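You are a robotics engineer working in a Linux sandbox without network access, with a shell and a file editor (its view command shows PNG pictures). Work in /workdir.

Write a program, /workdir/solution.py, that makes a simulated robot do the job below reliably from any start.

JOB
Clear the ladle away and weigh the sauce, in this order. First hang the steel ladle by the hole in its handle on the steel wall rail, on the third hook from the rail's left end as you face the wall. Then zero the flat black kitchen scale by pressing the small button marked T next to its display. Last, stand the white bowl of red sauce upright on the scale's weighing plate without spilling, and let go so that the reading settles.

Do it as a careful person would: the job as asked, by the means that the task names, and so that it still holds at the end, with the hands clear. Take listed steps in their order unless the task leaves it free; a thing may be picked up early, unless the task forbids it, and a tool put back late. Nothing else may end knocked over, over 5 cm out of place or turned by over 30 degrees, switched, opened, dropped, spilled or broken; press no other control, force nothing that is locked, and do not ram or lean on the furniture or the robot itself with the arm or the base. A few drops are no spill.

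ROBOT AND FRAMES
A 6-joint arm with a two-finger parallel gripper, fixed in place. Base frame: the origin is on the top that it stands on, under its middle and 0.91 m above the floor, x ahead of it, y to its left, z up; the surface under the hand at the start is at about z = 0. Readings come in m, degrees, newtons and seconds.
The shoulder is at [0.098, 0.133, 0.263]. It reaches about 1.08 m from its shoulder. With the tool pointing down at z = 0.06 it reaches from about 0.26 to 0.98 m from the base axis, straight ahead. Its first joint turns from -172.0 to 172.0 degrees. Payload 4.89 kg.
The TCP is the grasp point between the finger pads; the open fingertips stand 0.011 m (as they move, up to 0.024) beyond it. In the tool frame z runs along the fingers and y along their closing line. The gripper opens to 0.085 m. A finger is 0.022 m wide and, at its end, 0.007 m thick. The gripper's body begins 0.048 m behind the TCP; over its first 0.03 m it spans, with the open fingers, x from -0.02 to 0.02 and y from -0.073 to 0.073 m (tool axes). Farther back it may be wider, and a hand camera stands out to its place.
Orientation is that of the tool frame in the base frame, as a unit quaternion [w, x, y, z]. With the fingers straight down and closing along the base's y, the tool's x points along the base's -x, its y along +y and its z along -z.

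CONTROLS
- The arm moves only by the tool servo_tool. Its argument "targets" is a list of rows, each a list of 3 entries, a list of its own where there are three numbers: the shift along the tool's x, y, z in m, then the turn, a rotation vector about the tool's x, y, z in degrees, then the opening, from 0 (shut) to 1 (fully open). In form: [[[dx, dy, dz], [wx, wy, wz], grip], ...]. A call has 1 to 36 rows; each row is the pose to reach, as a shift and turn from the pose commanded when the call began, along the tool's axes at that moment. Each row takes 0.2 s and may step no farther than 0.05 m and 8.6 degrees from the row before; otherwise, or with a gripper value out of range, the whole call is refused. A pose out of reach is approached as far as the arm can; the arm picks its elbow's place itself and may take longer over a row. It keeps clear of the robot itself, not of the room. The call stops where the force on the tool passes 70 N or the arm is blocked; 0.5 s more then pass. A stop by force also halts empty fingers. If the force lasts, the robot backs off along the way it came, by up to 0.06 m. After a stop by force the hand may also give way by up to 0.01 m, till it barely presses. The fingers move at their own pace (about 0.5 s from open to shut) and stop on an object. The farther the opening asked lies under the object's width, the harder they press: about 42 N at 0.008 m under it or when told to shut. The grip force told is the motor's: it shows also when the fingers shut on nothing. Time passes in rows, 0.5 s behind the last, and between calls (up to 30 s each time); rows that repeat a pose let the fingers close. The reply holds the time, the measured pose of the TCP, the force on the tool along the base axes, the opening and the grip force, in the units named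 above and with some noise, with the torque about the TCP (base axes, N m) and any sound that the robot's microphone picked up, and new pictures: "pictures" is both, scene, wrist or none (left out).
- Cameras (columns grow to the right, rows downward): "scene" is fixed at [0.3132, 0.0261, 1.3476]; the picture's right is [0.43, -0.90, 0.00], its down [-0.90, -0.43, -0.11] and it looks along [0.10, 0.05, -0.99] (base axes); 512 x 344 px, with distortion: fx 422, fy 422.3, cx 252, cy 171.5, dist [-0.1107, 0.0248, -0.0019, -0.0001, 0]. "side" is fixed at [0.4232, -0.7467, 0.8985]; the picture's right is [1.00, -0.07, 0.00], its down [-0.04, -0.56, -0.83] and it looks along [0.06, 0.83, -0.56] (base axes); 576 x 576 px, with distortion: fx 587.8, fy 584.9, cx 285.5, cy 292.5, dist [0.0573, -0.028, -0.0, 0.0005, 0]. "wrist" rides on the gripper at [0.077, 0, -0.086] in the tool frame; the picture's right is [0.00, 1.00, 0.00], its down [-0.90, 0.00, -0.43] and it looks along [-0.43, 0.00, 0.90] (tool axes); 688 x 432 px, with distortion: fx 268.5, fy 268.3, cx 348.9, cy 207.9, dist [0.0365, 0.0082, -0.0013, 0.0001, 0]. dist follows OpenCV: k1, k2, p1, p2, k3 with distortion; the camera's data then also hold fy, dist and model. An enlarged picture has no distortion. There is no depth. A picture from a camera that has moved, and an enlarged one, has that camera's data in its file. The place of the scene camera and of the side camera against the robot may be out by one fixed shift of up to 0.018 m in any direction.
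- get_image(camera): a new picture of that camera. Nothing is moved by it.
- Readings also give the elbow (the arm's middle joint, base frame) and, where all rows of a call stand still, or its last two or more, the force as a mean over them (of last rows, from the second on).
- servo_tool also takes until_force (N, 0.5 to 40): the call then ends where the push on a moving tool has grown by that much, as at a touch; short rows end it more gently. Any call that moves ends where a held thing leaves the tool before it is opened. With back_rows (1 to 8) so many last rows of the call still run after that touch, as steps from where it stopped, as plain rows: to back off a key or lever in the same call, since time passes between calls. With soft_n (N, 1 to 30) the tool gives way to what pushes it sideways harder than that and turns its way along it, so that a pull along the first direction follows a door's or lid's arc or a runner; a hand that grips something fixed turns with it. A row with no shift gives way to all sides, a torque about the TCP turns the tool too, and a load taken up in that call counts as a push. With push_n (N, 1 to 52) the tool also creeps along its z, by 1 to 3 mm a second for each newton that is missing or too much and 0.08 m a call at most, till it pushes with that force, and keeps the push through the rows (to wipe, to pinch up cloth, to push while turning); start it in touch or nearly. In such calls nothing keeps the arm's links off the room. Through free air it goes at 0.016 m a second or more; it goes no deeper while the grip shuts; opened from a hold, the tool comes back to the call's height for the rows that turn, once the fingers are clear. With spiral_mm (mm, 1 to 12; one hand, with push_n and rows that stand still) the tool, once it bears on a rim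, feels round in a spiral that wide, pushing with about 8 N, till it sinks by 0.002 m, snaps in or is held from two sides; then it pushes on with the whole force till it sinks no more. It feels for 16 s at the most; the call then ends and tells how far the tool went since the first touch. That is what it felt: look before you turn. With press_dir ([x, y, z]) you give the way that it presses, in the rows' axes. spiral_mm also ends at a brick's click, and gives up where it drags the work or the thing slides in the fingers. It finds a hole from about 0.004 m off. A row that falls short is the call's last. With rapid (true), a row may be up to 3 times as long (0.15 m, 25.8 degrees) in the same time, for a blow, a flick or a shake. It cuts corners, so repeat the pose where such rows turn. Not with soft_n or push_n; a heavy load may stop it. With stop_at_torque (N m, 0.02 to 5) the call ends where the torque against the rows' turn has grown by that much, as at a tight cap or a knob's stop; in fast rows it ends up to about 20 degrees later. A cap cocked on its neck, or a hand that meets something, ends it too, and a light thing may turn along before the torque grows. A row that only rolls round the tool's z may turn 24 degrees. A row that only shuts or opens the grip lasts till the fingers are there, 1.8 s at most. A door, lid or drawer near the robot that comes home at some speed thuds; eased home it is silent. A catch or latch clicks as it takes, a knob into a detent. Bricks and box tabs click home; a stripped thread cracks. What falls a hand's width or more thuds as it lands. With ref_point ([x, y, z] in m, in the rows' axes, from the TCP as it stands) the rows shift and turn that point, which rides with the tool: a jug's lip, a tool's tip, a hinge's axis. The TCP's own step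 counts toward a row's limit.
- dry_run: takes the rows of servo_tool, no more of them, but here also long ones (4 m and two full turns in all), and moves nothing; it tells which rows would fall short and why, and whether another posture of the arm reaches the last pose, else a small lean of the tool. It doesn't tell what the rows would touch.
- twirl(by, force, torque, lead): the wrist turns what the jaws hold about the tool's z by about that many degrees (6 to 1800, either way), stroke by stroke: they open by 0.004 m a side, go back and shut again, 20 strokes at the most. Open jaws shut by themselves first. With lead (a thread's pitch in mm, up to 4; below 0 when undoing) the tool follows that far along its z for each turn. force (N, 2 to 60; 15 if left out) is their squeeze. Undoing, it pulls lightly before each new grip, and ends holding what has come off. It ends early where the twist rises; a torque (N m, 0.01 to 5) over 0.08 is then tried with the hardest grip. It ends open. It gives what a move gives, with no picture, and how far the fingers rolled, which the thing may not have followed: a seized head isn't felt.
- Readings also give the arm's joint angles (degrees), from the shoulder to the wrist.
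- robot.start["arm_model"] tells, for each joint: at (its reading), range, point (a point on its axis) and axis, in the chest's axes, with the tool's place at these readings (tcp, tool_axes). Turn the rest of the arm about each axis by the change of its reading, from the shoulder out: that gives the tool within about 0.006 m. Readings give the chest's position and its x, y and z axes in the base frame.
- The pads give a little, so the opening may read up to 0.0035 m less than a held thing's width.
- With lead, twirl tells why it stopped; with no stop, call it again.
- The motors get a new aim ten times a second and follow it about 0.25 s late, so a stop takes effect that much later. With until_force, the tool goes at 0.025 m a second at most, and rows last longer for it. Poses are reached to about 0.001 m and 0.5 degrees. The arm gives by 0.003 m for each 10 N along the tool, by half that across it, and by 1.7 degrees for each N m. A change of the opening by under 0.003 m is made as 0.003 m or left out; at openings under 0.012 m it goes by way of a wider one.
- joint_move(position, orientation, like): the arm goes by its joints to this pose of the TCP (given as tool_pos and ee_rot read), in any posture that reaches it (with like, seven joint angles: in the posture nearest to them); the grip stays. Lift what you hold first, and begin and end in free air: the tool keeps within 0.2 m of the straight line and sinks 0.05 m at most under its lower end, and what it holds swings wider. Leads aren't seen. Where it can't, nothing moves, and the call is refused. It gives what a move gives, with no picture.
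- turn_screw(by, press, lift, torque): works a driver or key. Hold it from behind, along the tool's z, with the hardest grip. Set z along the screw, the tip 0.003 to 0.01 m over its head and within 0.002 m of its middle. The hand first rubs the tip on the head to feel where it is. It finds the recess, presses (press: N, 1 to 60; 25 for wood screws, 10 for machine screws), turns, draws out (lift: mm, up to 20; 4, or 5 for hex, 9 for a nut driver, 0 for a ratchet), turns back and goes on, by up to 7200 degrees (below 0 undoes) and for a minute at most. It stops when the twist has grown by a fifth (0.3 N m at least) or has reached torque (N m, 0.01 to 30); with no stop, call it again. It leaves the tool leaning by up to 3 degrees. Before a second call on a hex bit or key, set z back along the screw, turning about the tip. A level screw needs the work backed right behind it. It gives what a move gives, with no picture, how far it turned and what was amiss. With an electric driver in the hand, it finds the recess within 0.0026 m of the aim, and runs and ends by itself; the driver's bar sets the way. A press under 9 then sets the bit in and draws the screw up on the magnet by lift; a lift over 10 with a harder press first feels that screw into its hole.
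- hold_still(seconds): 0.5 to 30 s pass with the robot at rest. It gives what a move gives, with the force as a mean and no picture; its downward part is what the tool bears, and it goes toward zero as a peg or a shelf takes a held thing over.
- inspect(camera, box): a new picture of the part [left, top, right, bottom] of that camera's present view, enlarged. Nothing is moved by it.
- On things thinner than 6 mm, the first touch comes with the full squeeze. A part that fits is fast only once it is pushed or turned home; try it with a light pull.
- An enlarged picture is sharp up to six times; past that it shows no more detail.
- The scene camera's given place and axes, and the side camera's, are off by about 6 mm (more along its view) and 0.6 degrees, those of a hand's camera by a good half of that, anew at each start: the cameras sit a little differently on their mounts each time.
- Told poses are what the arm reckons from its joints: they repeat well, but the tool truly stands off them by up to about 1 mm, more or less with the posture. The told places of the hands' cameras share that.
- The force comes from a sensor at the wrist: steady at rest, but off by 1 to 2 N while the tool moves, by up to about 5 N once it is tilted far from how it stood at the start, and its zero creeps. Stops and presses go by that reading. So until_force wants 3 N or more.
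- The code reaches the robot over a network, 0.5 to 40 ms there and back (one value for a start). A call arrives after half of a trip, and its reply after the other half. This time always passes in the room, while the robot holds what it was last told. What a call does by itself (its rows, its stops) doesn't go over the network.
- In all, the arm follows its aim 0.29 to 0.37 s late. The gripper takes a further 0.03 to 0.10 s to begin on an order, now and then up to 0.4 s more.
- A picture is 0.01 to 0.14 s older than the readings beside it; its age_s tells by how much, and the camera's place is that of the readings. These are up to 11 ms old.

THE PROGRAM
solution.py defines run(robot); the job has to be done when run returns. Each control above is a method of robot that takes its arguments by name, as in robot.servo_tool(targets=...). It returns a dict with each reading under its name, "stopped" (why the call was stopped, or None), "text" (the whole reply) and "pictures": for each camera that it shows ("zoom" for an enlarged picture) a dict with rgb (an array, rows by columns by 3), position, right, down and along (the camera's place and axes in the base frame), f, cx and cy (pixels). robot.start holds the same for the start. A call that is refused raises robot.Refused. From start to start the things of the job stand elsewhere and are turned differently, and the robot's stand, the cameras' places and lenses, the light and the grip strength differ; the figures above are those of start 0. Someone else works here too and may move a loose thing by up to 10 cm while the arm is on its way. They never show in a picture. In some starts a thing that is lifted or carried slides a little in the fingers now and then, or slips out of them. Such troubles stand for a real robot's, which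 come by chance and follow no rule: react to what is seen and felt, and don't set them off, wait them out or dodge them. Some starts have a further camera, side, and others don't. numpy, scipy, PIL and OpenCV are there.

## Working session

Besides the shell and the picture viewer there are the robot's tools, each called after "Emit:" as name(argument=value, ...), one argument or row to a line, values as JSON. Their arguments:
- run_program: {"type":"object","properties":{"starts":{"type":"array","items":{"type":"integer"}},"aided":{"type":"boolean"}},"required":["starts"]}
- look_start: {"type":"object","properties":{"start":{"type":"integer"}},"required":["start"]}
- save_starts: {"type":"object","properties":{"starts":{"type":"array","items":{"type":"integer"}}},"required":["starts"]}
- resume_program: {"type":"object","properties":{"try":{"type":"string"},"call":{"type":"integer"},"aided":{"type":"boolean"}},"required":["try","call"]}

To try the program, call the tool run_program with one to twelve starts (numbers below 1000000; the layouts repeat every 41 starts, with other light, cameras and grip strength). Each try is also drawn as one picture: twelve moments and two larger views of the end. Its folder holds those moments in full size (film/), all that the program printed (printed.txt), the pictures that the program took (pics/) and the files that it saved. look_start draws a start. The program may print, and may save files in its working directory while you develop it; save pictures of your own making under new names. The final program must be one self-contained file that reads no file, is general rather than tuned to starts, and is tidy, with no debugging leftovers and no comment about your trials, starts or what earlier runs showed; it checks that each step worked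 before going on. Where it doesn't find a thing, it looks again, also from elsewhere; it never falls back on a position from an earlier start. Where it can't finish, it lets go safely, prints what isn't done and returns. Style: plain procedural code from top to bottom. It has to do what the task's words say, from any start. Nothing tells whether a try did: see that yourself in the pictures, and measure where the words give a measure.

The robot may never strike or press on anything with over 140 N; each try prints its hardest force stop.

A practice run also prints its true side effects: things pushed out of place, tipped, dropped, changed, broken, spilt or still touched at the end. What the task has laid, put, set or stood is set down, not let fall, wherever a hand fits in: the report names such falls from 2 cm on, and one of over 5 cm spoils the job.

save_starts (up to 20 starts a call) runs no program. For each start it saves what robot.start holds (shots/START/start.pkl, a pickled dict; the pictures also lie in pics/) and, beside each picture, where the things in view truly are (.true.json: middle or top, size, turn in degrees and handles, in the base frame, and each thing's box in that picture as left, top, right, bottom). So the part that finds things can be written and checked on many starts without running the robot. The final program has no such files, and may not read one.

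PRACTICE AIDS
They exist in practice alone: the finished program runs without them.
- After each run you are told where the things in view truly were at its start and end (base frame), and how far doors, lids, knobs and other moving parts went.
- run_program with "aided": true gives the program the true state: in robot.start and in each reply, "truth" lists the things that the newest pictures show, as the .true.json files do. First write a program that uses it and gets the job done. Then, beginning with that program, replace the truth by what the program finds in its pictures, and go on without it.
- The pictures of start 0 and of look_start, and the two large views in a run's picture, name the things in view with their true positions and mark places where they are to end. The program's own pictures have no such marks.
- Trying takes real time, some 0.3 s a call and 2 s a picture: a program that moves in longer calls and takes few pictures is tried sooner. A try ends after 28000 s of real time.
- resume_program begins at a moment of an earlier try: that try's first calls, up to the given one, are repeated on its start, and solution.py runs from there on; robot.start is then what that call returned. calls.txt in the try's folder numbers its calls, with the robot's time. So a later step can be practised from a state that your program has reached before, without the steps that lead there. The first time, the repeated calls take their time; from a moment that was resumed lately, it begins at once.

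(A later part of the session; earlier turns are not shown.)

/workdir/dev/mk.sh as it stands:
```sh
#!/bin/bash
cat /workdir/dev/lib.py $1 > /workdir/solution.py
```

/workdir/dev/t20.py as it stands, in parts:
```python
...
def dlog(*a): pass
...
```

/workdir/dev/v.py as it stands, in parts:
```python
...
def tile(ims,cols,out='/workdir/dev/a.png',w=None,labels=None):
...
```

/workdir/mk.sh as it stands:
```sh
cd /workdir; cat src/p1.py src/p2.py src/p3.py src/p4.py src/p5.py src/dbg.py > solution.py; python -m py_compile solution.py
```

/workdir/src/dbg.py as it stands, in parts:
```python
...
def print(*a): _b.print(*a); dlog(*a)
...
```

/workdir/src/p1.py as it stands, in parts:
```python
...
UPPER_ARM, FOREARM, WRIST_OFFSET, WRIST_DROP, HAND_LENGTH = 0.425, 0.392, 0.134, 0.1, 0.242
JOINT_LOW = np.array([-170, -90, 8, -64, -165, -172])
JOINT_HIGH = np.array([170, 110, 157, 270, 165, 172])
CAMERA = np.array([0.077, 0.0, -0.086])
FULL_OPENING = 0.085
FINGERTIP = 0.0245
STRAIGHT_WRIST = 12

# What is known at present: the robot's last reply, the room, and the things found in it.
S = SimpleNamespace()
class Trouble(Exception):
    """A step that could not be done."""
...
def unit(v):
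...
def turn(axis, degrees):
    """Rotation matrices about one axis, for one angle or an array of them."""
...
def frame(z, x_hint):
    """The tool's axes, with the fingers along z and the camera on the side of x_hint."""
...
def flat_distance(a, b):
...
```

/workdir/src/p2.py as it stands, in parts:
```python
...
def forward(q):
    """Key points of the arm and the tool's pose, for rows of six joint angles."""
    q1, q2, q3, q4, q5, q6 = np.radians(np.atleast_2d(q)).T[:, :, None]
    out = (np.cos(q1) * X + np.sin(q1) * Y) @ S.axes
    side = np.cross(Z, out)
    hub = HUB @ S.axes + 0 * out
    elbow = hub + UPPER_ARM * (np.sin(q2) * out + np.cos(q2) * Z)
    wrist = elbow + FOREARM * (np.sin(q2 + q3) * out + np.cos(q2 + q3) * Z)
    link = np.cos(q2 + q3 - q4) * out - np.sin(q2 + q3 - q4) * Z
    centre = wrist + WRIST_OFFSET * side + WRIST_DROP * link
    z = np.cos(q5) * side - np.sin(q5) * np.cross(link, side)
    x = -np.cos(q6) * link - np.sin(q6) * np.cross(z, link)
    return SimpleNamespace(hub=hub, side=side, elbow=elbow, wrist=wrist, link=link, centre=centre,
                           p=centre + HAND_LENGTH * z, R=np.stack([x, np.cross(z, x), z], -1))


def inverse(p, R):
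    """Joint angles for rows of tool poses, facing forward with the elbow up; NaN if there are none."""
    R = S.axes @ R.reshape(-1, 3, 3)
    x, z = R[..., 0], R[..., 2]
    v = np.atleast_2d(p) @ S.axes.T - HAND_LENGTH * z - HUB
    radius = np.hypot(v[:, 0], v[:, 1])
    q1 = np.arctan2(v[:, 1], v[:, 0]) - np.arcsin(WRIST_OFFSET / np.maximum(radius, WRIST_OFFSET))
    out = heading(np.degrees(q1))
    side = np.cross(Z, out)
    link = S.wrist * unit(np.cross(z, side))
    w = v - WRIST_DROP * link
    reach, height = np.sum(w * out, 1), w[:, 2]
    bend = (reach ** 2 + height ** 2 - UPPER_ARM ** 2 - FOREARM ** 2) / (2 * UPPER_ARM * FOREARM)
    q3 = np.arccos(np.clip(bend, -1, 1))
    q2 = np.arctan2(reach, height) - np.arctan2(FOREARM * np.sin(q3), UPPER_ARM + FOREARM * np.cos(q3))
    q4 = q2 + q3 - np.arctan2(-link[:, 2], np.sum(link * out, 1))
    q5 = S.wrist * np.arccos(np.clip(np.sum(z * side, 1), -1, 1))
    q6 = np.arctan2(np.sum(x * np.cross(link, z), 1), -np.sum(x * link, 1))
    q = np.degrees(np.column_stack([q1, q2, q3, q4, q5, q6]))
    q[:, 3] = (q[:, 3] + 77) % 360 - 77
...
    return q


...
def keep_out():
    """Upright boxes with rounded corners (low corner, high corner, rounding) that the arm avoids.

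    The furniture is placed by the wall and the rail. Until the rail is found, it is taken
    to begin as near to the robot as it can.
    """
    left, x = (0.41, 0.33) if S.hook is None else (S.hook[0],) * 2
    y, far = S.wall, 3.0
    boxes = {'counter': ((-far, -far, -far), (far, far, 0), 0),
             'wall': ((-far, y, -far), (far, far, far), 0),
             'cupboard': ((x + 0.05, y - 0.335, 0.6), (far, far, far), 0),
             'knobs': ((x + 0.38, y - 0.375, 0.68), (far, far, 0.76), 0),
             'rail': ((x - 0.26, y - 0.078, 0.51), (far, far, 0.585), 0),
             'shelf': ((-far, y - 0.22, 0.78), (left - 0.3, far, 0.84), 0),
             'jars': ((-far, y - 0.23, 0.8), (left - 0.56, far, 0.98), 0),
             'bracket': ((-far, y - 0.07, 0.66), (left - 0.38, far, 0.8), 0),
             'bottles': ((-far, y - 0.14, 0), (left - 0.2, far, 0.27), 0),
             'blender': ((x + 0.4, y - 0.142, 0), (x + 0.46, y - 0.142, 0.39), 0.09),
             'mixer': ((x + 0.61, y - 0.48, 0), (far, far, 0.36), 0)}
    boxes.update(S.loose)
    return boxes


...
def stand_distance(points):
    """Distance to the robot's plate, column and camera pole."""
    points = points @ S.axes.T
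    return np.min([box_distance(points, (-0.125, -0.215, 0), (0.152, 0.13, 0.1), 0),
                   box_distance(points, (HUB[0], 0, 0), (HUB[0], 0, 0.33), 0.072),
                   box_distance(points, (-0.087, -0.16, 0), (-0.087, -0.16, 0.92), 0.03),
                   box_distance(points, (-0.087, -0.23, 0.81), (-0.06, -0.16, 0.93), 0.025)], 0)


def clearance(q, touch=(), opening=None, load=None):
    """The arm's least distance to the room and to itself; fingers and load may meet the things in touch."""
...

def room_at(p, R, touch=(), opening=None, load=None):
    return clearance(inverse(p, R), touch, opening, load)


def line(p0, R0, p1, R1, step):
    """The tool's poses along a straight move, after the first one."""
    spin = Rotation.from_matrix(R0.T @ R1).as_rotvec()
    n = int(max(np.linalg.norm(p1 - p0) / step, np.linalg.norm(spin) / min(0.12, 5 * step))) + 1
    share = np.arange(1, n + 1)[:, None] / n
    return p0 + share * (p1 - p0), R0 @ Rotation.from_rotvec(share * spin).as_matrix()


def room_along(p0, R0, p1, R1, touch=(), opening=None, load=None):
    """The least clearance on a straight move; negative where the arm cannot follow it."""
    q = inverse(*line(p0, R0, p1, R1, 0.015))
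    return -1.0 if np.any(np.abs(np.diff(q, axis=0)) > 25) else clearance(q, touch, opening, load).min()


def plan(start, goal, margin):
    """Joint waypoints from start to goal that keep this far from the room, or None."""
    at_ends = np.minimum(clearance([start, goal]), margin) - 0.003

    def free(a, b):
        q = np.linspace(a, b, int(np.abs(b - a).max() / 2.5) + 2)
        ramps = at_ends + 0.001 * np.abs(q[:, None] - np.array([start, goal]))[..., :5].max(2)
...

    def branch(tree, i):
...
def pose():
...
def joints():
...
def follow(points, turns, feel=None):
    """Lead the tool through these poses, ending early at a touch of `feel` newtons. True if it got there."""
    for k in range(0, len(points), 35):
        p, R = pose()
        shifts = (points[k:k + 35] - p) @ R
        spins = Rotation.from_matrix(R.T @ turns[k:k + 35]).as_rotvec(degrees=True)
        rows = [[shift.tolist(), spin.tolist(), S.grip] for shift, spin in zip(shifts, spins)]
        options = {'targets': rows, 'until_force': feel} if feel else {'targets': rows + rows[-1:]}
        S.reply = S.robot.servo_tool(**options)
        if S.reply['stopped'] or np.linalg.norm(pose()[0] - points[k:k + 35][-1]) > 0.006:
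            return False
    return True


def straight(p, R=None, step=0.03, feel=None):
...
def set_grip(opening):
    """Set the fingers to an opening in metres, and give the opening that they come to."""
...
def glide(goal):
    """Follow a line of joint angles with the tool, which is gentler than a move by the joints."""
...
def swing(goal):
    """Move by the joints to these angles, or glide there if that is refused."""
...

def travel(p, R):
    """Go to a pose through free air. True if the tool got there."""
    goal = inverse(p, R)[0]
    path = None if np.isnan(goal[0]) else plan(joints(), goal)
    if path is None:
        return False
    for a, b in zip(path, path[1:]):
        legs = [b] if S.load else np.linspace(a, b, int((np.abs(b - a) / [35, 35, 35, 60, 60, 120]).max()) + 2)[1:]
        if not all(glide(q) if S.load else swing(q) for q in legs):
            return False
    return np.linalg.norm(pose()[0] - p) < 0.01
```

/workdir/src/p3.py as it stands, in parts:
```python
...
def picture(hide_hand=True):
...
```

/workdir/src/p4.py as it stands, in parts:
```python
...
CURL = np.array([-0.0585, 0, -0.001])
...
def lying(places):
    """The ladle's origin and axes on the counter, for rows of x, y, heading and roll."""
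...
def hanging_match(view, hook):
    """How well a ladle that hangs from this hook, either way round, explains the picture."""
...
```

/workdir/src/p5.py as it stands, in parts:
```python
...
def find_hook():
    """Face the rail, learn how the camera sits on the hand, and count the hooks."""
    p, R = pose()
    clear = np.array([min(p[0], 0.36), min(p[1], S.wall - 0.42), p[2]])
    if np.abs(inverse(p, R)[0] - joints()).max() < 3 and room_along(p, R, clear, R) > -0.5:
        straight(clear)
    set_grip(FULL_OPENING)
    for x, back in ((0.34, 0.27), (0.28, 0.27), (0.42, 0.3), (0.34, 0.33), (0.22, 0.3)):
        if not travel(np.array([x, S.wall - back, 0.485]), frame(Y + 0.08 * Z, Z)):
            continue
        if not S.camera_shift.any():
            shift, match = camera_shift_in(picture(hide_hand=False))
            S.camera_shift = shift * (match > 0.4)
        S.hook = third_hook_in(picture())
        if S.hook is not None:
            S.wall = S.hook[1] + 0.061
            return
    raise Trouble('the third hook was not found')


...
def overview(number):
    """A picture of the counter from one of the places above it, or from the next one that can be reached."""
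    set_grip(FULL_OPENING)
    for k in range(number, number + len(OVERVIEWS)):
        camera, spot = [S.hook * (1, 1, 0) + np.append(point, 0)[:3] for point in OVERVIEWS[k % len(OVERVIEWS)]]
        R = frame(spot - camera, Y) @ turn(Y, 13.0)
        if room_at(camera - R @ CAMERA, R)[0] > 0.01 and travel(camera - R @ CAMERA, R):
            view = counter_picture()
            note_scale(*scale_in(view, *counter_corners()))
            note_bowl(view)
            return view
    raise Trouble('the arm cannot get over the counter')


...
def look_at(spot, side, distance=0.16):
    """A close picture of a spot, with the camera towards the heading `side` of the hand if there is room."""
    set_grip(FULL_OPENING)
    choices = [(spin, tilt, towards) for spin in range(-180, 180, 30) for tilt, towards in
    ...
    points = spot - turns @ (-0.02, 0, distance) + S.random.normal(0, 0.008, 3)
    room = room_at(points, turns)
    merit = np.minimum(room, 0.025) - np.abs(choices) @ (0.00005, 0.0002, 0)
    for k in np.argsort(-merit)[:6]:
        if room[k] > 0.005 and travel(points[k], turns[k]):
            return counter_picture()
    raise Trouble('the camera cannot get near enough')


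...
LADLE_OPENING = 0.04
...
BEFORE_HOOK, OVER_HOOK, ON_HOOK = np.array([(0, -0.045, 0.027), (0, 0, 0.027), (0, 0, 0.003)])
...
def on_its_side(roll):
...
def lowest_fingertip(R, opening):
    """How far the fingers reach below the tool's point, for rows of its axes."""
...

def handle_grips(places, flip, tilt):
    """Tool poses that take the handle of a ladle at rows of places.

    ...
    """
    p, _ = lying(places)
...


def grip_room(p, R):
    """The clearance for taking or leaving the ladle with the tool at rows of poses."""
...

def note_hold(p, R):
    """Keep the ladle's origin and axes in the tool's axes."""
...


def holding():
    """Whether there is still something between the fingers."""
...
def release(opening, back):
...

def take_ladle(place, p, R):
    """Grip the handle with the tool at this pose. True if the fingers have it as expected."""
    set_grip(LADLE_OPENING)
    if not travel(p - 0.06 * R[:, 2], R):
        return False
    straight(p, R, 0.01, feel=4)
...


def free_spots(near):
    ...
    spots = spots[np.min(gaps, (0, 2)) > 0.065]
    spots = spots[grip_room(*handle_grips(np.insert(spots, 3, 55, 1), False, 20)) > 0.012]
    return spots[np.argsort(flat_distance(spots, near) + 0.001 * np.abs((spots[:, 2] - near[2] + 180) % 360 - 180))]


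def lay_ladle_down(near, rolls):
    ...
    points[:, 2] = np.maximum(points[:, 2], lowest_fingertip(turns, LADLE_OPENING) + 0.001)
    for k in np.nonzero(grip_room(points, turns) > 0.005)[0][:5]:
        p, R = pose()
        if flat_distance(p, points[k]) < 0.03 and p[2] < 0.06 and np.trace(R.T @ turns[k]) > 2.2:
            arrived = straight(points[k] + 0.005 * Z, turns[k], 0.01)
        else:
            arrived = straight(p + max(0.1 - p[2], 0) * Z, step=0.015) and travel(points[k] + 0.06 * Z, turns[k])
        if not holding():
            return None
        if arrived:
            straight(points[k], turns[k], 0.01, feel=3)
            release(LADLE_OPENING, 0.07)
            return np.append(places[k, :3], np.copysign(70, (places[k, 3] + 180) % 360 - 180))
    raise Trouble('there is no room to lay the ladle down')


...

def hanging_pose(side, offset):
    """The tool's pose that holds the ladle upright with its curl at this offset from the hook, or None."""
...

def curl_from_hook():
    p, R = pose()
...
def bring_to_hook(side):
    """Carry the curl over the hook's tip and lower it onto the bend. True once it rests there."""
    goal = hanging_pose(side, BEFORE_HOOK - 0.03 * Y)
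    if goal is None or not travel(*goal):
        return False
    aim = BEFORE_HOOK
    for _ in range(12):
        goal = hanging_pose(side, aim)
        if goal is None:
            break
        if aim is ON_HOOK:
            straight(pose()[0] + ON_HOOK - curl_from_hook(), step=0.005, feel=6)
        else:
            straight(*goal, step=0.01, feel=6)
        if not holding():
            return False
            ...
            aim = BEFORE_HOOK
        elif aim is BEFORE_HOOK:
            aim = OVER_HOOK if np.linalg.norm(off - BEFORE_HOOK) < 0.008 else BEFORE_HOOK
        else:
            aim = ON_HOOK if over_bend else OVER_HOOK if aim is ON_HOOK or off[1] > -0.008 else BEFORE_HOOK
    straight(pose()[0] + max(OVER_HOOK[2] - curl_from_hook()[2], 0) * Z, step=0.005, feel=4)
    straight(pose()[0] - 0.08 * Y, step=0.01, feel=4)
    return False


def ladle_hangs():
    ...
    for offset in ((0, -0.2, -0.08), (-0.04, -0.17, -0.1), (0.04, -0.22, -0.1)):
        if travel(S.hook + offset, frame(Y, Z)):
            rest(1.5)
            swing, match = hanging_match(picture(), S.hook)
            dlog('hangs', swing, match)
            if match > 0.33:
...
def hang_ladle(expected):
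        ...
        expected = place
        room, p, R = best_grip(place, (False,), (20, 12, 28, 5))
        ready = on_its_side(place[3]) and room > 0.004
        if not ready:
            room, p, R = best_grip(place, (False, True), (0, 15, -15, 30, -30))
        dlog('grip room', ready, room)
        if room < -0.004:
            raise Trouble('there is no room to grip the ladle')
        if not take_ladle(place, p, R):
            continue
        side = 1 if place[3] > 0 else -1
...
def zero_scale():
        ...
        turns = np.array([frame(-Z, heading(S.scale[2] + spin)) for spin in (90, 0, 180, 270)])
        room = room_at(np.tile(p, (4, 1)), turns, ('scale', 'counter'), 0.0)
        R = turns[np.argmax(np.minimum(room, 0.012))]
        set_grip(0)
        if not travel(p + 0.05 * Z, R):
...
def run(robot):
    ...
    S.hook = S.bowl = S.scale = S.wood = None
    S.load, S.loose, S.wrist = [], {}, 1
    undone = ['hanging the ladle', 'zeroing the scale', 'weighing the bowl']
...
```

View /workdir/dev/a.png

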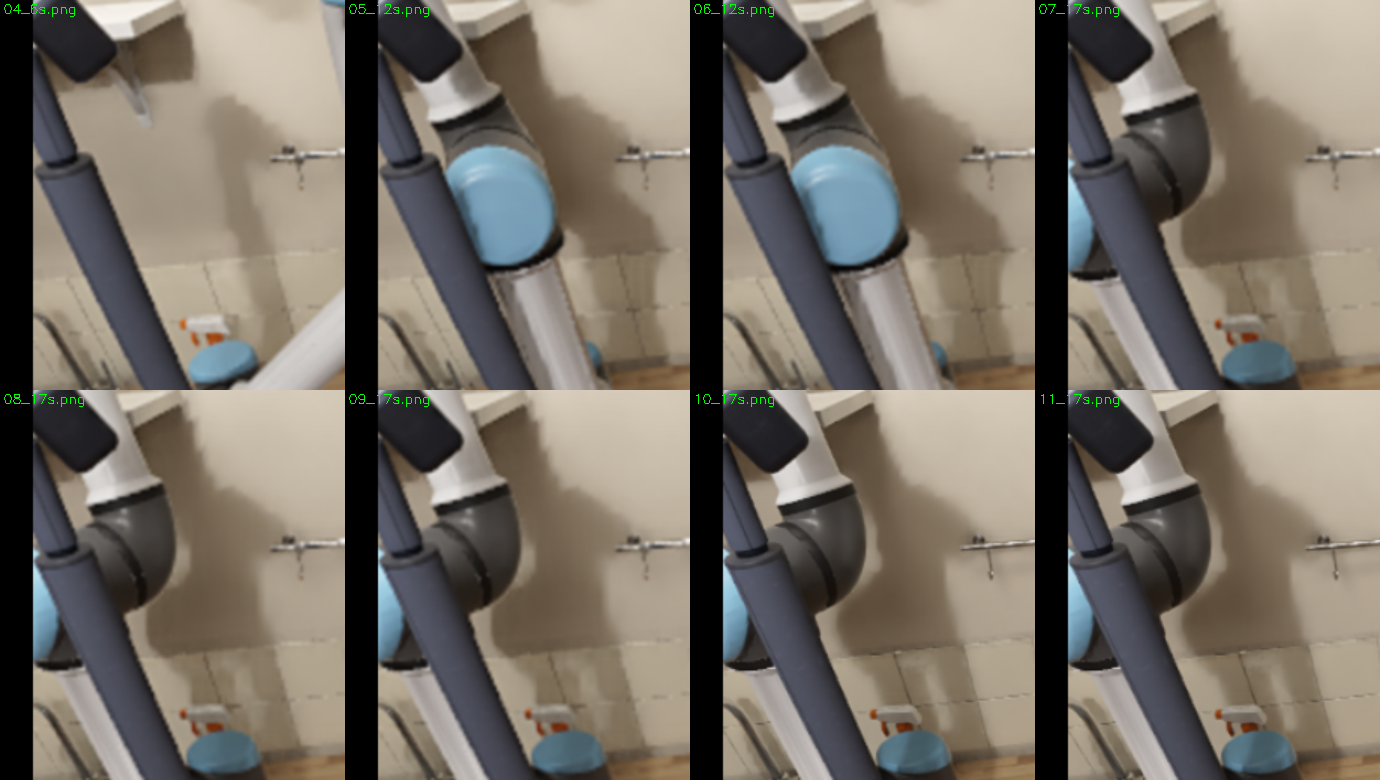

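```bash
cd /workdir; python - <<'E'
s=open('src/p2.py').read()
def rep(a,b,n=1):
    global s
    assert s.count(a)>=1,a
    s=s.replace(a,b)
rep('''def inverse(p, R):
    """Joint angles for rows of tool poses, facing forward with the elbow up; NaN if there are none."""
''','''def inverse(p, R, wrist=1):
    """Joint angles for rows of tool poses, facing forward with the elbow up; NaN if there are none.

    The wrist can be bent either way, as its sign says.
    """
''')
rep("link = S.wrist * unit(np.cross(z, side))","link = np.reshape(wrist, (-1, 1)) * unit(np.cross(z, side))")
rep("q5 = S.wrist * np.arccos","q5 = wrist * np.arccos")
rep("    q[(radius < WRIST_OFFSET + 0.02) | (np.abs(q[:, 4]) < 8) | np.any((q < JOINT_LOW) | (q > JOINT_HIGH), 1)] = np.nan\n",
"    singular = (radius < WRIST_OFFSET + 0.02) | (np.abs(q[:, 4]) < STRAIGHT_WRIST)\n    q[singular | np.any((q < JOINT_LOW) | (q > JOINT_HIGH), 1)] = np.nan\n")
rep("(-0.087, -0.16, 0.92), 0.03),","(-0.087, -0.16, 0.92), 0.055),")
rep("(-0.06, -0.16, 0.93), 0.025)","(-0.06, -0.16, 0.93), 0.05)")
rep("(0.41, 0.33) if S.hook","(0.41, 0.35) if S.hook")
rep("return SimpleNamespace(hub=hub, side=side,","return SimpleNamespace(hub=hub, out=out, side=side,")
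a=s.index("def room_at("); b=s.index("def line(")
s=s[:a]+'''def choose(points, turns, shifts, costs, enough, touch=(), opening=None, load=None, wrists=(1,)):
    """Ways to hold the tool at rows of poses, the best first, each with its clearance and joint angles.

    The arm also needs room with the tool moved by each of the shifts. More than `enough` counts for nothing.
    """
    ways = []
    for k, wrist in enumerate(wrists):
        room = np.min([clearance(inverse(points + shift, turns, wrist), touch, opening, load) for shift in shifts], 0)
        merit = np.minimum(room, enough) - costs - 0.003 * k
        ways += [SimpleNamespace(row=row, p=points[row], R=turns[row], wrist=wrist, room=room[row], merit=merit[row])
                 for row in np.argsort(-merit)[:6]]
    return sorted(ways, key=lambda way: -way.merit)


'''+s[b:]
a=s.index("def room_along("); b=s.index("def plan(")
s=s[:a]+s[b:]
rep('''        return np.all(clearance(q) >= np.minimum(ramps.min(1), margin))
''','''        arm = forward(q)
        stuck = (q[:, 0] > PAST_POLE[0] + 10) & (np.sum((arm.centre - arm.hub) * arm.out, 1) > -0.07)
        return not stuck.any() and np.all(clearance(q) >= np.minimum(ramps.min(1), margin))
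''')
a=s.index("def travel(")
s=s[:a]+'''def route_to(goal):
    """Joint waypoints to these angles, with less and less margin until there is a way; None if there is none."""
    for margin in (0.025, 0.015, 0.008, 0.008):
        path = plan(joints(), goal, margin)
        if path is not None:
            return path
    return None


def travel(p, R, wrist=1):
    """Go to a pose through free air. True if the tool got there."""
    goal = inverse(p, R, wrist)[0]
    path = None if np.isnan(goal[0]) else route_to(goal)
    if path is None:
        return False
    for a, b in zip(path, path[1:]):
        gentle = S.load and a[4] * b[4] > 0
        legs = np.linspace(a, b, 2 if gentle else int((np.abs(b - a) / [35, 35, 35, 60, 60, 120]).max()) + 2)[1:]
        if not all(glide(q) if gentle else swing(q) for q in legs if abs(q[4]) >= STRAIGHT_WRIST):
            return False
    return np.linalg.norm(pose()[0] - p) < 0.01


def face_forward():
    """An arm that leans over backwards can turn round only when upright, between its column and the camera pole."""
    for _ in range(3):
        if joints()[0] > PAST_POLE[0] + 10:
            path = route_to(np.append(BEFORE_POLE, joints()[5])) or []
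            if path and all(glide(q) for q in path[1:]):
                glide(np.append((150, *PAST_POLE[1:]), joints()[5]))
                glide(np.append(PAST_POLE, joints()[5]))
'''
open('src/p2.py','w').write(s)

s=open('src/p1.py').read()
rep("STRAIGHT_WRIST = 12\n","STRAIGHT_WRIST = 10\nBEFORE_POLE, PAST_POLE = (158, -8, 18, 190, 90), (100, -2, 14, 190, 90)\n")
open('src/p1.py','w').write(s)

s=open('src/p5.py').read()
rep("S.load, S.loose, S.wrist = [], {}, 1","S.load, S.loose = [], {}")
a=s.index("    p, R = pose()\n    clear = np.array([min(p[0], 0.36)"); b=s.index("    set_grip(FULL_OPENING)\n    for x, back")
print(s[a:b])
s=s[:a]+"    face_forward()\n"+s[b:]
rep("if room_at(camera - R @ CAMERA, R)[0] > 0.01 and travel(camera - R @ CAMERA, R):","p = camera - R @ CAMERA\n        if clearance(inverse(p, R))[0] > 0.01 and travel(p, R):")
rep('''    room = room_at(points, turns)
    merit = np.minimum(room, 0.025) - np.abs(choices) @ (0.00005, 0.0002, 0)
    for k in np.argsort(-merit)[:6]:
        if room[k] > 0.005 and travel(points[k], turns[k]):
''','''    for way in choose(points, turns, [0], np.abs(choices) @ (0.00005, 0.0002, 0), 0.025):
        if way.room > 0.005 and travel(way.p, way.R):
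''')
a=s.index("def handle_grips("); b=s.index("def note_hold(")
s=s[:a]+'''def handle_grips(places, slants):
    """Tool poses that take the handle, for rows of the ladle's places and of the hand's slants.

    A slant is the hand's tilt towards the curl, its lean across the handle, and its spin,
    which is 0 with the camera on the curl's side and else 180.
    """
    p, _ = lying(places)
    tilt, lean, spin = np.atleast_2d(slants).T
    R = turn(Z, np.atleast_2d(places)[:, 2]) @ turn(X, lean) @ turn(Y, -tilt) @ turn(Z, spin) @ frame(-Z, -X)
    height = np.maximum(lowest_fingertip(R, 0.003), lowest_fingertip(R, LADLE_OPENING)) + 0.0025
    return p + R[..., 2] * ((height - p[:, 2]) / R[:, 2, 2])[:, None], R


def ladle_ways(points, turns, costs):
    """The ways to take or leave the ladle with the tool at rows of poses."""
    shifts = [-back * turns[..., 2] for back in (0, 0.03, 0.07)]
    return choose(points, turns, shifts, costs, 0.016, ('counter',), LADLE_OPENING, [], (1, -1))


def best_grip(place, tilts, leans, spins):
    """The best way to take the handle with one of these slants, of which the first is the most wanted."""
    slants = np.array([(tilt, lean, spin) for tilt in tilts for lean in leans for spin in spins])
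    return ladle_ways(*handle_grips(place, slants), np.abs(slants - slants[0]) @ (0.0001, 0.0005, 0.000005))[0]


'''+s[b:]
rep('''def take_ladle(place, p, R):
    """Grip the handle with the tool at this pose. True if the fingers have it as expected."""
    set_grip(LADLE_OPENING)
    if not travel(p - 0.06 * R[:, 2], R):
''','''def take_ladle(place, way):
    """Grip the handle in this way. True if the fingers have it, by its edges or by its faces."""
    p, R = way.p, way.R
    set_grip(LADLE_OPENING)
    if not travel(p - 0.06 * R[:, 2], R, way.wrist):
''')
rep('''    spots = spots[grip_room(*handle_grips(np.insert(spots, 3, 55, 1), False, 20)) > 0.012]
''','''    p, R = handle_grips(np.insert(spots, 3, 45, 1), (20, 0, 0))
    spots = spots[np.minimum(*[clearance(inverse(p + up * Z, R), ('counter',), LADLE_OPENING, []) for up in (0, 0.07)]) > 0.015]
''')
rep('''    for k in np.nonzero(grip_room(points, turns) > 0.005)[0][:5]:
        p, R = pose()
        if flat_distance(p, points[k]) < 0.03 and p[2] < 0.06 and np.trace(R.T @ turns[k]) > 2.2:
            arrived = straight(points[k] + 0.005 * Z, turns[k], 0.01)
        else:
            arrived = straight(p + max(0.1 - p[2], 0) * Z, step=0.015) and travel(points[k] + 0.06 * Z, turns[k])
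        if not holding():
            return None
        if arrived:
            straight(points[k], turns[k], 0.01, feel=3)
            release(LADLE_OPENING, 0.07)
            return np.append(places[k, :3], np.copysign(70, (places[k, 3] + 180) % 360 - 180))
''','''    for way in ladle_ways(points, turns, 0.0001 * np.arange(len(points))):
        p, R = pose()
        if way.room < 0.003:
            continue
        if np.linalg.norm(p - way.p) < 0.04 and np.trace(R.T @ way.R) > 2.2 and way.wrist * joints()[4] > 0:
            arrived = straight(way.p + 0.005 * Z, way.R, 0.01)
        else:
            arrived = straight(p + max(0.08 - p[2], 0) * Z, step=0.015) and travel(way.p + 0.05 * Z, way.R, way.wrist)
        if not holding():
            return None
        if arrived:
            straight(way.p, way.R, 0.01, feel=4)
            release(LADLE_OPENING, 0.07)
            return np.append(places[way.row, :3], np.copysign(55, places[way.row, 3]))
''')
a=s.index("def hanging_pose("); b=s.index("def curl_from_hook(")
s=s[:a]+'''def hanging_way(side, wrists):
    """The best way to hold the ladle about upright with its curl at the hook."""
    leans = np.array([0, -4, 4, -8, 8, -12, 12])
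    turns = turn(X, leans) @ np.column_stack([-Z, -side * Y, -side * X]) @ S.hold[1].T
    points = S.hook - turns @ (S.hold[0] + S.hold[1] @ CURL)
    shifts = BEFORE_HOOK - 0.03 * Y, BEFORE_HOOK, OVER_HOOK, ON_HOOK
    way = choose(points, turns, shifts, 0.0004 * np.abs(leans), 0.012, ('rail',), LADLE_OPENING, wrists=wrists)[0]
    dlog('hang room', way.room, way.wrist, leans[way.row])
    return way


'''+s[b:]
rep('''    goal = hanging_pose(side, BEFORE_HOOK - 0.03 * Y)
    if goal is None or not travel(*goal):
''','''    way = hanging_way(side, (1, -1))
    if way.room < 0 or not travel(way.p + BEFORE_HOOK - 0.03 * Y, way.R, way.wrist):
''')
rep('''        goal = hanging_pose(side, aim)
        if goal is None:
            break
        if aim is ON_HOOK:
            straight(pose()[0] + ON_HOOK - curl_from_hook(), step=0.005, feel=6)
        else:
            straight(*goal, step=0.01, feel=6)
''','''        if aim is BEFORE_HOOK:
            way = hanging_way(side, (way.wrist,))
            if way.room < -0.003:
                break
            straight(way.p + aim, way.R, 0.01, feel=6)
        else:
            straight(pose()[0] + aim - curl_from_hook(), step=0.005, feel=6)
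''')
rep("        if travel(S.hook + offset, frame(Y, Z)):\n","        way = choose(S.hook + [offset], frame(Y, Z)[None], [0], 0, 0.02, wrists=np.sign(joints()[4]) * np.array([1, -1]))[0]\n        if way.room > 0 and travel(way.p, way.R, way.wrist):\n")
rep("swing, match = hanging_match(picture(), S.hook)\n            dlog('hangs', swing, match)","_, match = hanging_match(picture(), S.hook)\n            dlog('hangs', _, match)")
rep('''        room, p, R = best_grip(place, (False,), (20, 12, 28, 5))
        ready = on_its_side(place[3]) and room > 0.004
        if not ready:
            room, p, R = best_grip(place, (False, True), (0, 15, -15, 30, -30))
        dlog('grip room', ready, room)
        if room < -0.004:
            raise Trouble('there is no room to grip the ladle')
        if not take_ladle(place, p, R):
''','''        way = best_grip(place, (20, 12, 28, 5), (0,), (0,))
        ready = on_its_side(place[3]) and way.room > 0.004
        if not ready:
            way = best_grip(place, (0, 10, -10, 20, -20, 30, -30), (0, 7, -7, 13, -13, 18, -18), (0, 180))
        dlog('grip room', ready, way.room, way.wrist, way.row)
        if way.room < -0.006:
            raise Trouble('there is no room to grip the ladle')
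        if not take_ladle(place, way):
''')
rep('''        room = room_at(np.tile(p, (4, 1)), turns, ('scale', 'counter'), 0.0)
        R = turns[np.argmax(np.minimum(room, 0.012))]
''','''        R = choose(np.tile(p, (4, 1)), turns, [0, 0.05 * Z], 0.001 * np.arange(4), 0.015, ('scale', 'counter'), 0.0)[0].R
''')
open('src/p5.py','w').write(s)
E
sh mk.sh; cd dev;  export OMP_NUM_THREADS=1 OPENBLAS_NUM_THREADS=1; timeout 560 python sim.py 0
```

```text
    p, R = pose()
    clear = np.array([min(p[0], 0.36), min(p[1], S.wall - 0.42), p[2]])
    if np.abs(inverse(p, R)[0] - joints()).max() < 3 and room_along(p, R, clear, R) > -0.5:
        straight(clear)

0: CRASH v/sim.py", line 66, in job
    try: return trial(*a)
                ~~~~~^^^^
  File "/workdir/dev/sim.py", line 63, in trial
    f=Fake(); t=time.time(); G['run'](f)
                             ~~~~~~~~^^^
  File "all", line 1353, in run
  File "all", line 1147, in hang_ladle
  File "all", line 1004, in take_ladle
TypeError: trial.<locals>.travel() takes 2 positional arguments but 3 were given

1: CRASH v/sim.py", line 66, in job
    try: return trial(*a)
                ~~~~~^^^^
  File "/workdir/dev/sim.py", line 63, in trial
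    f=Fake(); t=time.time(); G['run'](f)
                             ~~~~~~~~^^^
  File "all", line 1353, in run
  File "all", line 1147, in hang_ladle
  File "all", line 1004, in take_ladle
TypeError: trial.<locals>.travel() takes 2 positional arguments but 3 were given

2: CRASH v/sim.py", line 66, in job
    try: return trial(*a)
                ~~~~~^^^^
  File "/workdir/dev/sim.py", line 63, in trial
    f=Fake(); t=time.time(); G['run'](f)
                             ~~~~~~~~^^^
  File "all", line 1353, in run
  File "all", line 1147, in hang_ladle
  File "all", line 1004, in take_ladle
TypeError: trial.<locals>.travel() takes 2 positional arguments but 3 were given

3: CRASH v/sim.py", line 66, in job
    try: return trial(*a)
                ~~~~~^^^^
  File "/workdir/dev/sim.py", line 63, in trial
    f=Fake(); t=time.time(); G['run'](f)
                             ~~~~~~~~^^^
  File "all", line 1353, in run
  File "all", line 1147, in hang_ladle
  File "all", line 1004, in take_ladle
TypeError: trial.<locals>.travel() takes 2 positional arguments but 3 were given

4: CRASH v/sim.py", line 66, in job
    try: return trial(*a)
                ~~~~~^^^^
  File "/workdir/dev/sim.py", line 63, in trial
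    f=Fake(); t=time.time(); G['run'](f)
                             ~~~~~~~~^^^
  File "all", line 1353, in run
  File "all", line 1147, in hang_ladle
  File "all", line 1004, in take_ladle
TypeError: trial.<locals>.travel() takes 2 positional arguments but 3 were given

5: CRASH v/sim.py", line 66, in job
    try: return trial(*a)
                ~~~~~^^^^
  File "/workdir/dev/sim.py", line 63, in trial
    f=Fake(); t=time.time(); G['run'](f)
                             ~~~~~~~~^^^
  File "all", line 1353, in run
  File "all", line 1147, in hang_ladle
  File "all", line 1004, in take_ladle
TypeError: trial.<locals>.travel() takes 2 positional arguments but 3 were given

6: CRASH v/sim.py", line 66, in job
    try: return trial(*a)
                ~~~~~^^^^
  File "/workdir/dev/sim.py", line 63, in trial
    f=Fake(); t=time.time(); G['run'](f)
                             ~~~~~~~~^^^
  File "all", line 1353, in run
  File "all", line 1147, in hang_ladle
  File "all", line 1004, in take_ladle
TypeError: trial.<locals>.travel() takes 2 positional arguments but 3 were given

7: CRASH v/sim.py", line 66, in job
    try: return trial(*a)
                ~~~~~^^^^
  File "/workdir/dev/sim.py", line 63, in trial
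    f=Fake(); t=time.time(); G['run'](f)
                             ~~~~~~~~^^^
  File "all", line 1353, in run
  File "all", line 1147, in hang_ladle
  File "all", line 1004, in take_ladle
TypeError: trial.<locals>.travel() takes 2 positional arguments but 3 were given

8: CRASH v/sim.py", line 66, in job
    try: return trial(*a)
                ~~~~~^^^^
  File "/workdir/dev/sim.py", line 63, in trial
    f=Fake(); t=time.time(); G['run'](f)
                             ~~~~~~~~^^^
  File "all", line 1353, in run
  File "all", line 1147, in hang_ladle
  File "all", line 1004, in take_ladle
TypeError: trial.<locals>.travel() takes 2 positional arguments but 3 were given

9: CRASH v/sim.py", line 66, in job
    try: return trial(*a)
                ~~~~~^^^^
  File "/workdir/dev/sim.py", line 63, in trial
    f=Fake(); t=time.time(); G['run'](f)
                             ~~~~~~~~^^^
  File "all", line 1353, in run
  File "all", line 1147, in hang_ladle
  File "all", line 1004, in take_ladle
TypeError: trial.<locals>.travel() takes 2 positional arguments but 3 were given

10: CRASH v/sim.py", line 66, in job
    try: return trial(*a)
                ~~~~~^^^^
  File "/workdir/dev/sim.py", line 63, in trial
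    f=Fake(); t=time.time(); G['run'](f)
                             ~~~~~~~~^^^
  File "all", line 1353, in run
  File "all", line 1147, in hang_ladle
  File "all", line 1004, in take_ladle
TypeError: trial.<locals>.travel() takes 2 positional arguments but 3 were given

11: CRASH v/sim.py", line 66, in job
    try: return trial(*a)
                ~~~~~^^^^
  File "/workdir/dev/sim.py", line 63, in trial
    f=Fake(); t=time.time(); G['run'](f)
                             ~~~~~~~~^^^
  File "all", line 1353, in run
  File "all", line 1147, in hang_ladle
  File "all", line 1004, in take_ladle
TypeError: trial.<locals>.travel() takes 2 positional arguments but 3 were given

12: CRASH v/sim.py", line 66, in job
    try: return trial(*a)
                ~~~~~^^^^
  File "/workdir/dev/sim.py", line 63, in trial
    f=Fake(); t=time.time(); G['run'](f)
                             ~~~~~~~~^^^
  File "all", line 1353, in run
  File "all", line 1147, in hang_ladle
  File "all", line 1004, in take_ladle
TypeError: trial.<locals>.travel() takes 2 positional arguments but 3 were given

13: CRASH v/sim.py", line 66, in job
    try: return trial(*a)
                ~~~~~^^^^
  File "/workdir/dev/sim.py", line 63, in trial
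    f=Fake(); t=time.time(); G['run'](f)
                             ~~~~~~~~^^^
  File "all", line 1353, in run
  File "all", line 1147, in hang_ladle
  File "all", line 1004, in take_ladle
TypeError: trial.<locals>.travel() takes 2 positional arguments but 3 were given

14: CRASH v/sim.py", line 66, in job
    try: return trial(*a)
                ~~~~~^^^^
  File "/workdir/dev/sim.py", line 63, in trial
    f=Fake(); t=time.time(); G['run'](f)
                             ~~~~~~~~^^^
  File "all", line 1353, in run
  File "all", line 1147, in hang_ladle
  File "all", line 1004, in take_ladle
TypeError: trial.<locals>.travel() takes 2 positional arguments but 3 were given

15: CRASH v/sim.py", line 66, in job
    try: return trial(*a)
                ~~~~~^^^^
  File "/workdir/dev/sim.py", line 63, in trial
    f=Fake(); t=time.time(); G['run'](f)
                             ~~~~~~~~^^^
  File "all", line 1353, in run
  File "all", line 1147, in hang_ladle
  File "all", line 1004, in take_ladle
TypeError: trial.<locals>.travel() takes 2 positional arguments but 3 were given

16: CRASH v/sim.py", line 66, in job
    try: return trial(*a)
                ~~~~~^^^^
  File "/workdir/dev/sim.py", line 63, in trial
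    f=Fake(); t=time.time(); G['run'](f)
                             ~~~~~~~~^^^
  File "all", line 1353, in run
  File "all", line 1147, in hang_ladle
  File "all", line 1004, in take_ladle
TypeError: trial.<locals>.travel() takes 2 positional arguments but 3 were given

17: CRASH v/sim.py", line 66, in job
    try: return trial(*a)
                ~~~~~^^^^
  File "/workdir/dev/sim.py", line 63, in trial
    f=Fake(); t=time.time(); G['run'](f)
                             ~~~~~~~~^^^
  File "all", line 1353, in run
  File "all", line 1147, in hang_ladle
  File "all", line 1004, in take_ladle
TypeError: trial.<locals>.travel() takes 2 positional arguments but 3 were given

18: CRASH v/sim.py", line 66, in job
    try: return trial(*a)
                ~~~~~^^^^
  File "/workdir/dev/sim.py", line 63, in trial
    f=Fake(); t=time.time(); G['run'](f)
                             ~~~~~~~~^^^
  File "all", line 1353, in run
  File "all", line 1147, in hang_ladle
  File "all", line 1004, in take_ladle
TypeError: trial.<locals>.travel() takes 2 positional arguments but 3 were given

19: CRASH v/sim.py", line 66, in job
    try: return trial(*a)
                ~~~~~^^^^
  File "/workdir/dev/sim.py", line 63, in trial
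    f=Fake(); t=time.time(); G['run'](f)
                             ~~~~~~~~^^^
  File "all", line 1353, in run
  File "all", line 1147, in hang_ladle
  File "all", line 1004, in take_ladle
TypeError: trial.<locals>.travel() takes 2 positional arguments but 3 were given

20: CRASH v/sim.py", line 66, in job
    try: return trial(*a)
                ~~~~~^^^^
  File "/workdir/dev/sim.py", line 63, in trial
    f=Fake(); t=time.time(); G['run'](f)
                             ~~~~~~~~^^^
  File "all", line 1353, in run
  File "all", line 1147, in hang_ladle
  File "all", line 1004, in take_ladle
TypeError: trial.<locals>.travel() takes 2 positional arguments but 3 were given

21: CRASH v/sim.py", line 66, in job
    try: return trial(*a)
                ~~~~~^^^^
  File "/workdir/dev/sim.py", line 63, in trial
    f=Fake(); t=time.time(); G['run'](f)
                             ~~~~~~~~^^^
  File "all", line 1353, in run
  File "all", line 1147, in hang_ladle
  File "all", line 1004, in take_ladle
TypeError: trial.<locals>.travel() takes 2 positional arguments but 3 were given

22: CRASH v/sim.py", line 66, in job
    try: return trial(*a)
                ~~~~~^^^^
  File "/workdir/dev/sim.py", line 63, in trial
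    f=Fake(); t=time.time(); G['run'](f)
                             ~~~~~~~~^^^
  File "all", line 1353, in run
  File "all", line 1147, in hang_ladle
  File "all", line 1004, in take_ladle
TypeError: trial.<locals>.travel() takes 2 positional arguments but 3 were given

23: CRASH v/sim.py", line 66, in job
    try: return trial(*a)
                ~~~~~^^^^
  File "/workdir/dev/sim.py", line 63, in trial
    f=Fake(); t=time.time(); G['run'](f)
                             ~~~~~~~~^^^
  File "all", line 1353, in run
  File "all", line 1147, in hang_ladle
  File "all", line 1004, in take_ladle
TypeError: trial.<locals>.travel() takes 2 positional arguments but 3 were given

24: CRASH v/sim.py", line 66, in job
    try: return trial(*a)
                ~~~~~^^^^
  File "/workdir/dev/sim.py", line 63, in trial
    f=Fake(); t=time.time(); G['run'](f)
                             ~~~~~~~~^^^
  File "all", line 1353, in run
  File "all", line 1147, in hang_ladle
  File "all", line 1004, in take_ladle
TypeError: trial.<locals>.travel() takes 2 positional arguments but 3 were given

25: CRASH v/sim.py", line 66, in job
    try: return trial(*a)
                ~~~~~^^^^
  File "/workdir/dev/sim.py", line 63, in trial
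    f=Fake(); t=time.time(); G['run'](f)
                             ~~~~~~~~^^^
  File "all", line 1353, in run
  File "all", line 1147, in hang_ladle
  File "all", line 1004, in take_ladle
TypeError: trial.<locals>.travel() takes 2 positional arguments but 3 were given

26: CRASH v/sim.py", line 66, in job
    try: return trial(*a)
                ~~~~~^^^^
  File "/workdir/dev/sim.py", line 63, in trial
    f=Fake(); t=time.time(); G['run'](f)
                             ~~~~~~~~^^^
  File "all", line 1353, in run
  File "all", line 1147, in hang_ladle
  File "all", line 1004, in take_ladle
TypeError: trial.<locals>.travel() takes 2 positional arguments but 3 were given

27: CRASH v/sim.py", line 66, in job
    try: return trial(*a)
                ~~~~~^^^^
  File "/workdir/dev/sim.py", line 63, in trial
    f=Fake(); t=time.time(); G['run'](f)
                             ~~~~~~~~^^^
  File "all", line 1353, in run
  File "all", line 1147, in hang_ladle
  File "all", line 1004, in take_ladle
TypeError: trial.<locals>.travel() takes 2 positional arguments but 3 were given

28: CRASH v/sim.py", line 66, in job
    try: return trial(*a)
                ~~~~~^^^^
  File "/workdir/dev/sim.py", line 63, in trial
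    f=Fake(); t=time.time(); G['run'](f)
                             ~~~~~~~~^^^
  File "all", line 1353, in run
  File "all", line 1147, in hang_ladle
  File "all", line 1004, in take_ladle
TypeError: trial.<locals>.travel() takes 2 positional arguments but 3 were given

29: CRASH v/sim.py", line 66, in job
    try: return trial(*a)
                ~~~~~^^^^
  File "/workdir/dev/sim.py", line 63, in trial
    f=Fake(); t=time.time(); G['run'](f)
                             ~~~~~~~~^^^
  File "all", line 1353, in run
  File "all", line 1147, in hang_ladle
  File "all", line 1004, in take_ladle
TypeError: trial.<locals>.travel() takes 2 positional arguments but 3 were given

30: CRASH v/sim.py", line 66, in job
    try: return trial(*a)
                ~~~~~^^^^
  File "/workdir/dev/sim.py", line 63, in trial
    f=Fake(); t=time.time(); G['run'](f)
                             ~~~~~~~~^^^
  File "all", line 1353, in run
  File "all", line 1147, in hang_ladle
  File "all", line 1004, in take_ladle
TypeError: trial.<locals>.travel() takes 2 positional arguments but 3 were given

31: CRASH v/sim.py", line 66, in job
    try: return trial(*a)
                ~~~~~^^^^
  File "/workdir/dev/sim.py", line 63, in trial
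    f=Fake(); t=time.time(); G['run'](f)
                             ~~~~~~~~^^^
  File "all", line 1353, in run
  File "all", line 1147, in hang_ladle
  File "all", line 1004, in take_ladle
TypeError: trial.<locals>.travel() takes 2 positional arguments but 3 were given

32: CRASH v/sim.py", line 66, in job
    try: return trial(*a)
                ~~~~~^^^^
  File "/workdir/dev/sim.py", line 63, in trial
    f=Fake(); t=time.time(); G['run'](f)
                             ~~~~~~~~^^^
  File "all", line 1353, in run
  File "all", line 1147, in hang_ladle
  File "all", line 1004, in take_ladle
TypeError: trial.<locals>.travel() takes 2 positional arguments but 3 were given

33: notravel:find_hook | notravel:find_hook | notravel:find_hook | notravel:find_hook | notravel:find_hook | Not done: hanging the ladle, zeroing the scale, weighing the bowl (the third hook was not found). calls 0 sweep 0 94s
34: CRASH v/sim.py", line 66, in job
    try: return trial(*a)
                ~~~~~^^^^
  File "/workdir/dev/sim.py", line 63, in trial
    f=Fake(); t=time.time(); G['run'](f)
                             ~~~~~~~~^^^
  File "all", line 1353, in run
  File "all", line 1147, in hang_ladle
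  File "all", line 1004, in take_ladle
TypeError: trial.<locals>.travel() takes 2 positional arguments but 3 were given

35: CRASH v/sim.py", line 66, in job
    try: return trial(*a)
                ~~~~~^^^^
  File "/workdir/dev/sim.py", line 63, in trial
    f=Fake(); t=time.time(); G['run'](f)
                             ~~~~~~~~^^^
  File "all", line 1353, in run
  File "all", line 1147, in hang_ladle
  File "all", line 1004, in take_ladle
TypeError: trial.<locals>.travel() takes 2 positional arguments but 3 were given

36: CRASH v/sim.py", line 66, in job
    try: return trial(*a)
                ~~~~~^^^^
  File "/workdir/dev/sim.py", line 63, in trial
    f=Fake(); t=time.time(); G['run'](f)
                             ~~~~~~~~^^^
  File "all", line 1353, in run
  File "all", line 1147, in hang_ladle
  File "all", line 1004, in take_ladle
TypeError: trial.<locals>.travel() takes 2 positional arguments but 3 were given

37: CRASH v/sim.py", line 66, in job
    try: return trial(*a)
                ~~~~~^^^^
  File "/workdir/dev/sim.py", line 63, in trial
    f=Fake(); t=time.time(); G['run'](f)
                             ~~~~~~~~^^^
  File "all", line 1353, in run
  File "all", line 1147, in hang_ladle
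  File "all", line 1004, in take_ladle
TypeError: trial.<locals>.travel() takes 2 positional arguments but 3 were given

38: CRASH v/sim.py", line 66, in job
    try: return trial(*a)
                ~~~~~^^^^
  File "/workdir/dev/sim.py", line 63, in trial
    f=Fake(); t=time.time(); G['run'](f)
                             ~~~~~~~~^^^
  File "all", line 1353, in run
  File "all", line 1147, in hang_ladle
  File "all", line 1004, in take_ladle
TypeError: trial.<locals>.travel() takes 2 positional arguments but 3 were given

39: CRASH v/sim.py", line 66, in job
    try: return trial(*a)
                ~~~~~^^^^
  File "/workdir/dev/sim.py", line 63, in trial
    f=Fake(); t=time.time(); G['run'](f)
                             ~~~~~~~~^^^
  File "all", line 1353, in run
  File "all", line 1147, in hang_ladle
  File "all", line 1004, in take_ladle
TypeError: trial.<locals>.travel() takes 2 positional arguments but 3 were given

40: CRASH v/sim.py", line 66, in job
    try: return trial(*a)
                ~~~~~^^^^
  File "/workdir/dev/sim.py", line 63, in trial
    f=Fake(); t=time.time(); G['run'](f)
                             ~~~~~~~~^^^
  File "all", line 1353, in run
  File "all", line 1147, in hang_ladle
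  File "all", line 1004, in take_ladle
TypeError: trial.<locals>.travel() takes 2 positional arguments but 3 were given
```

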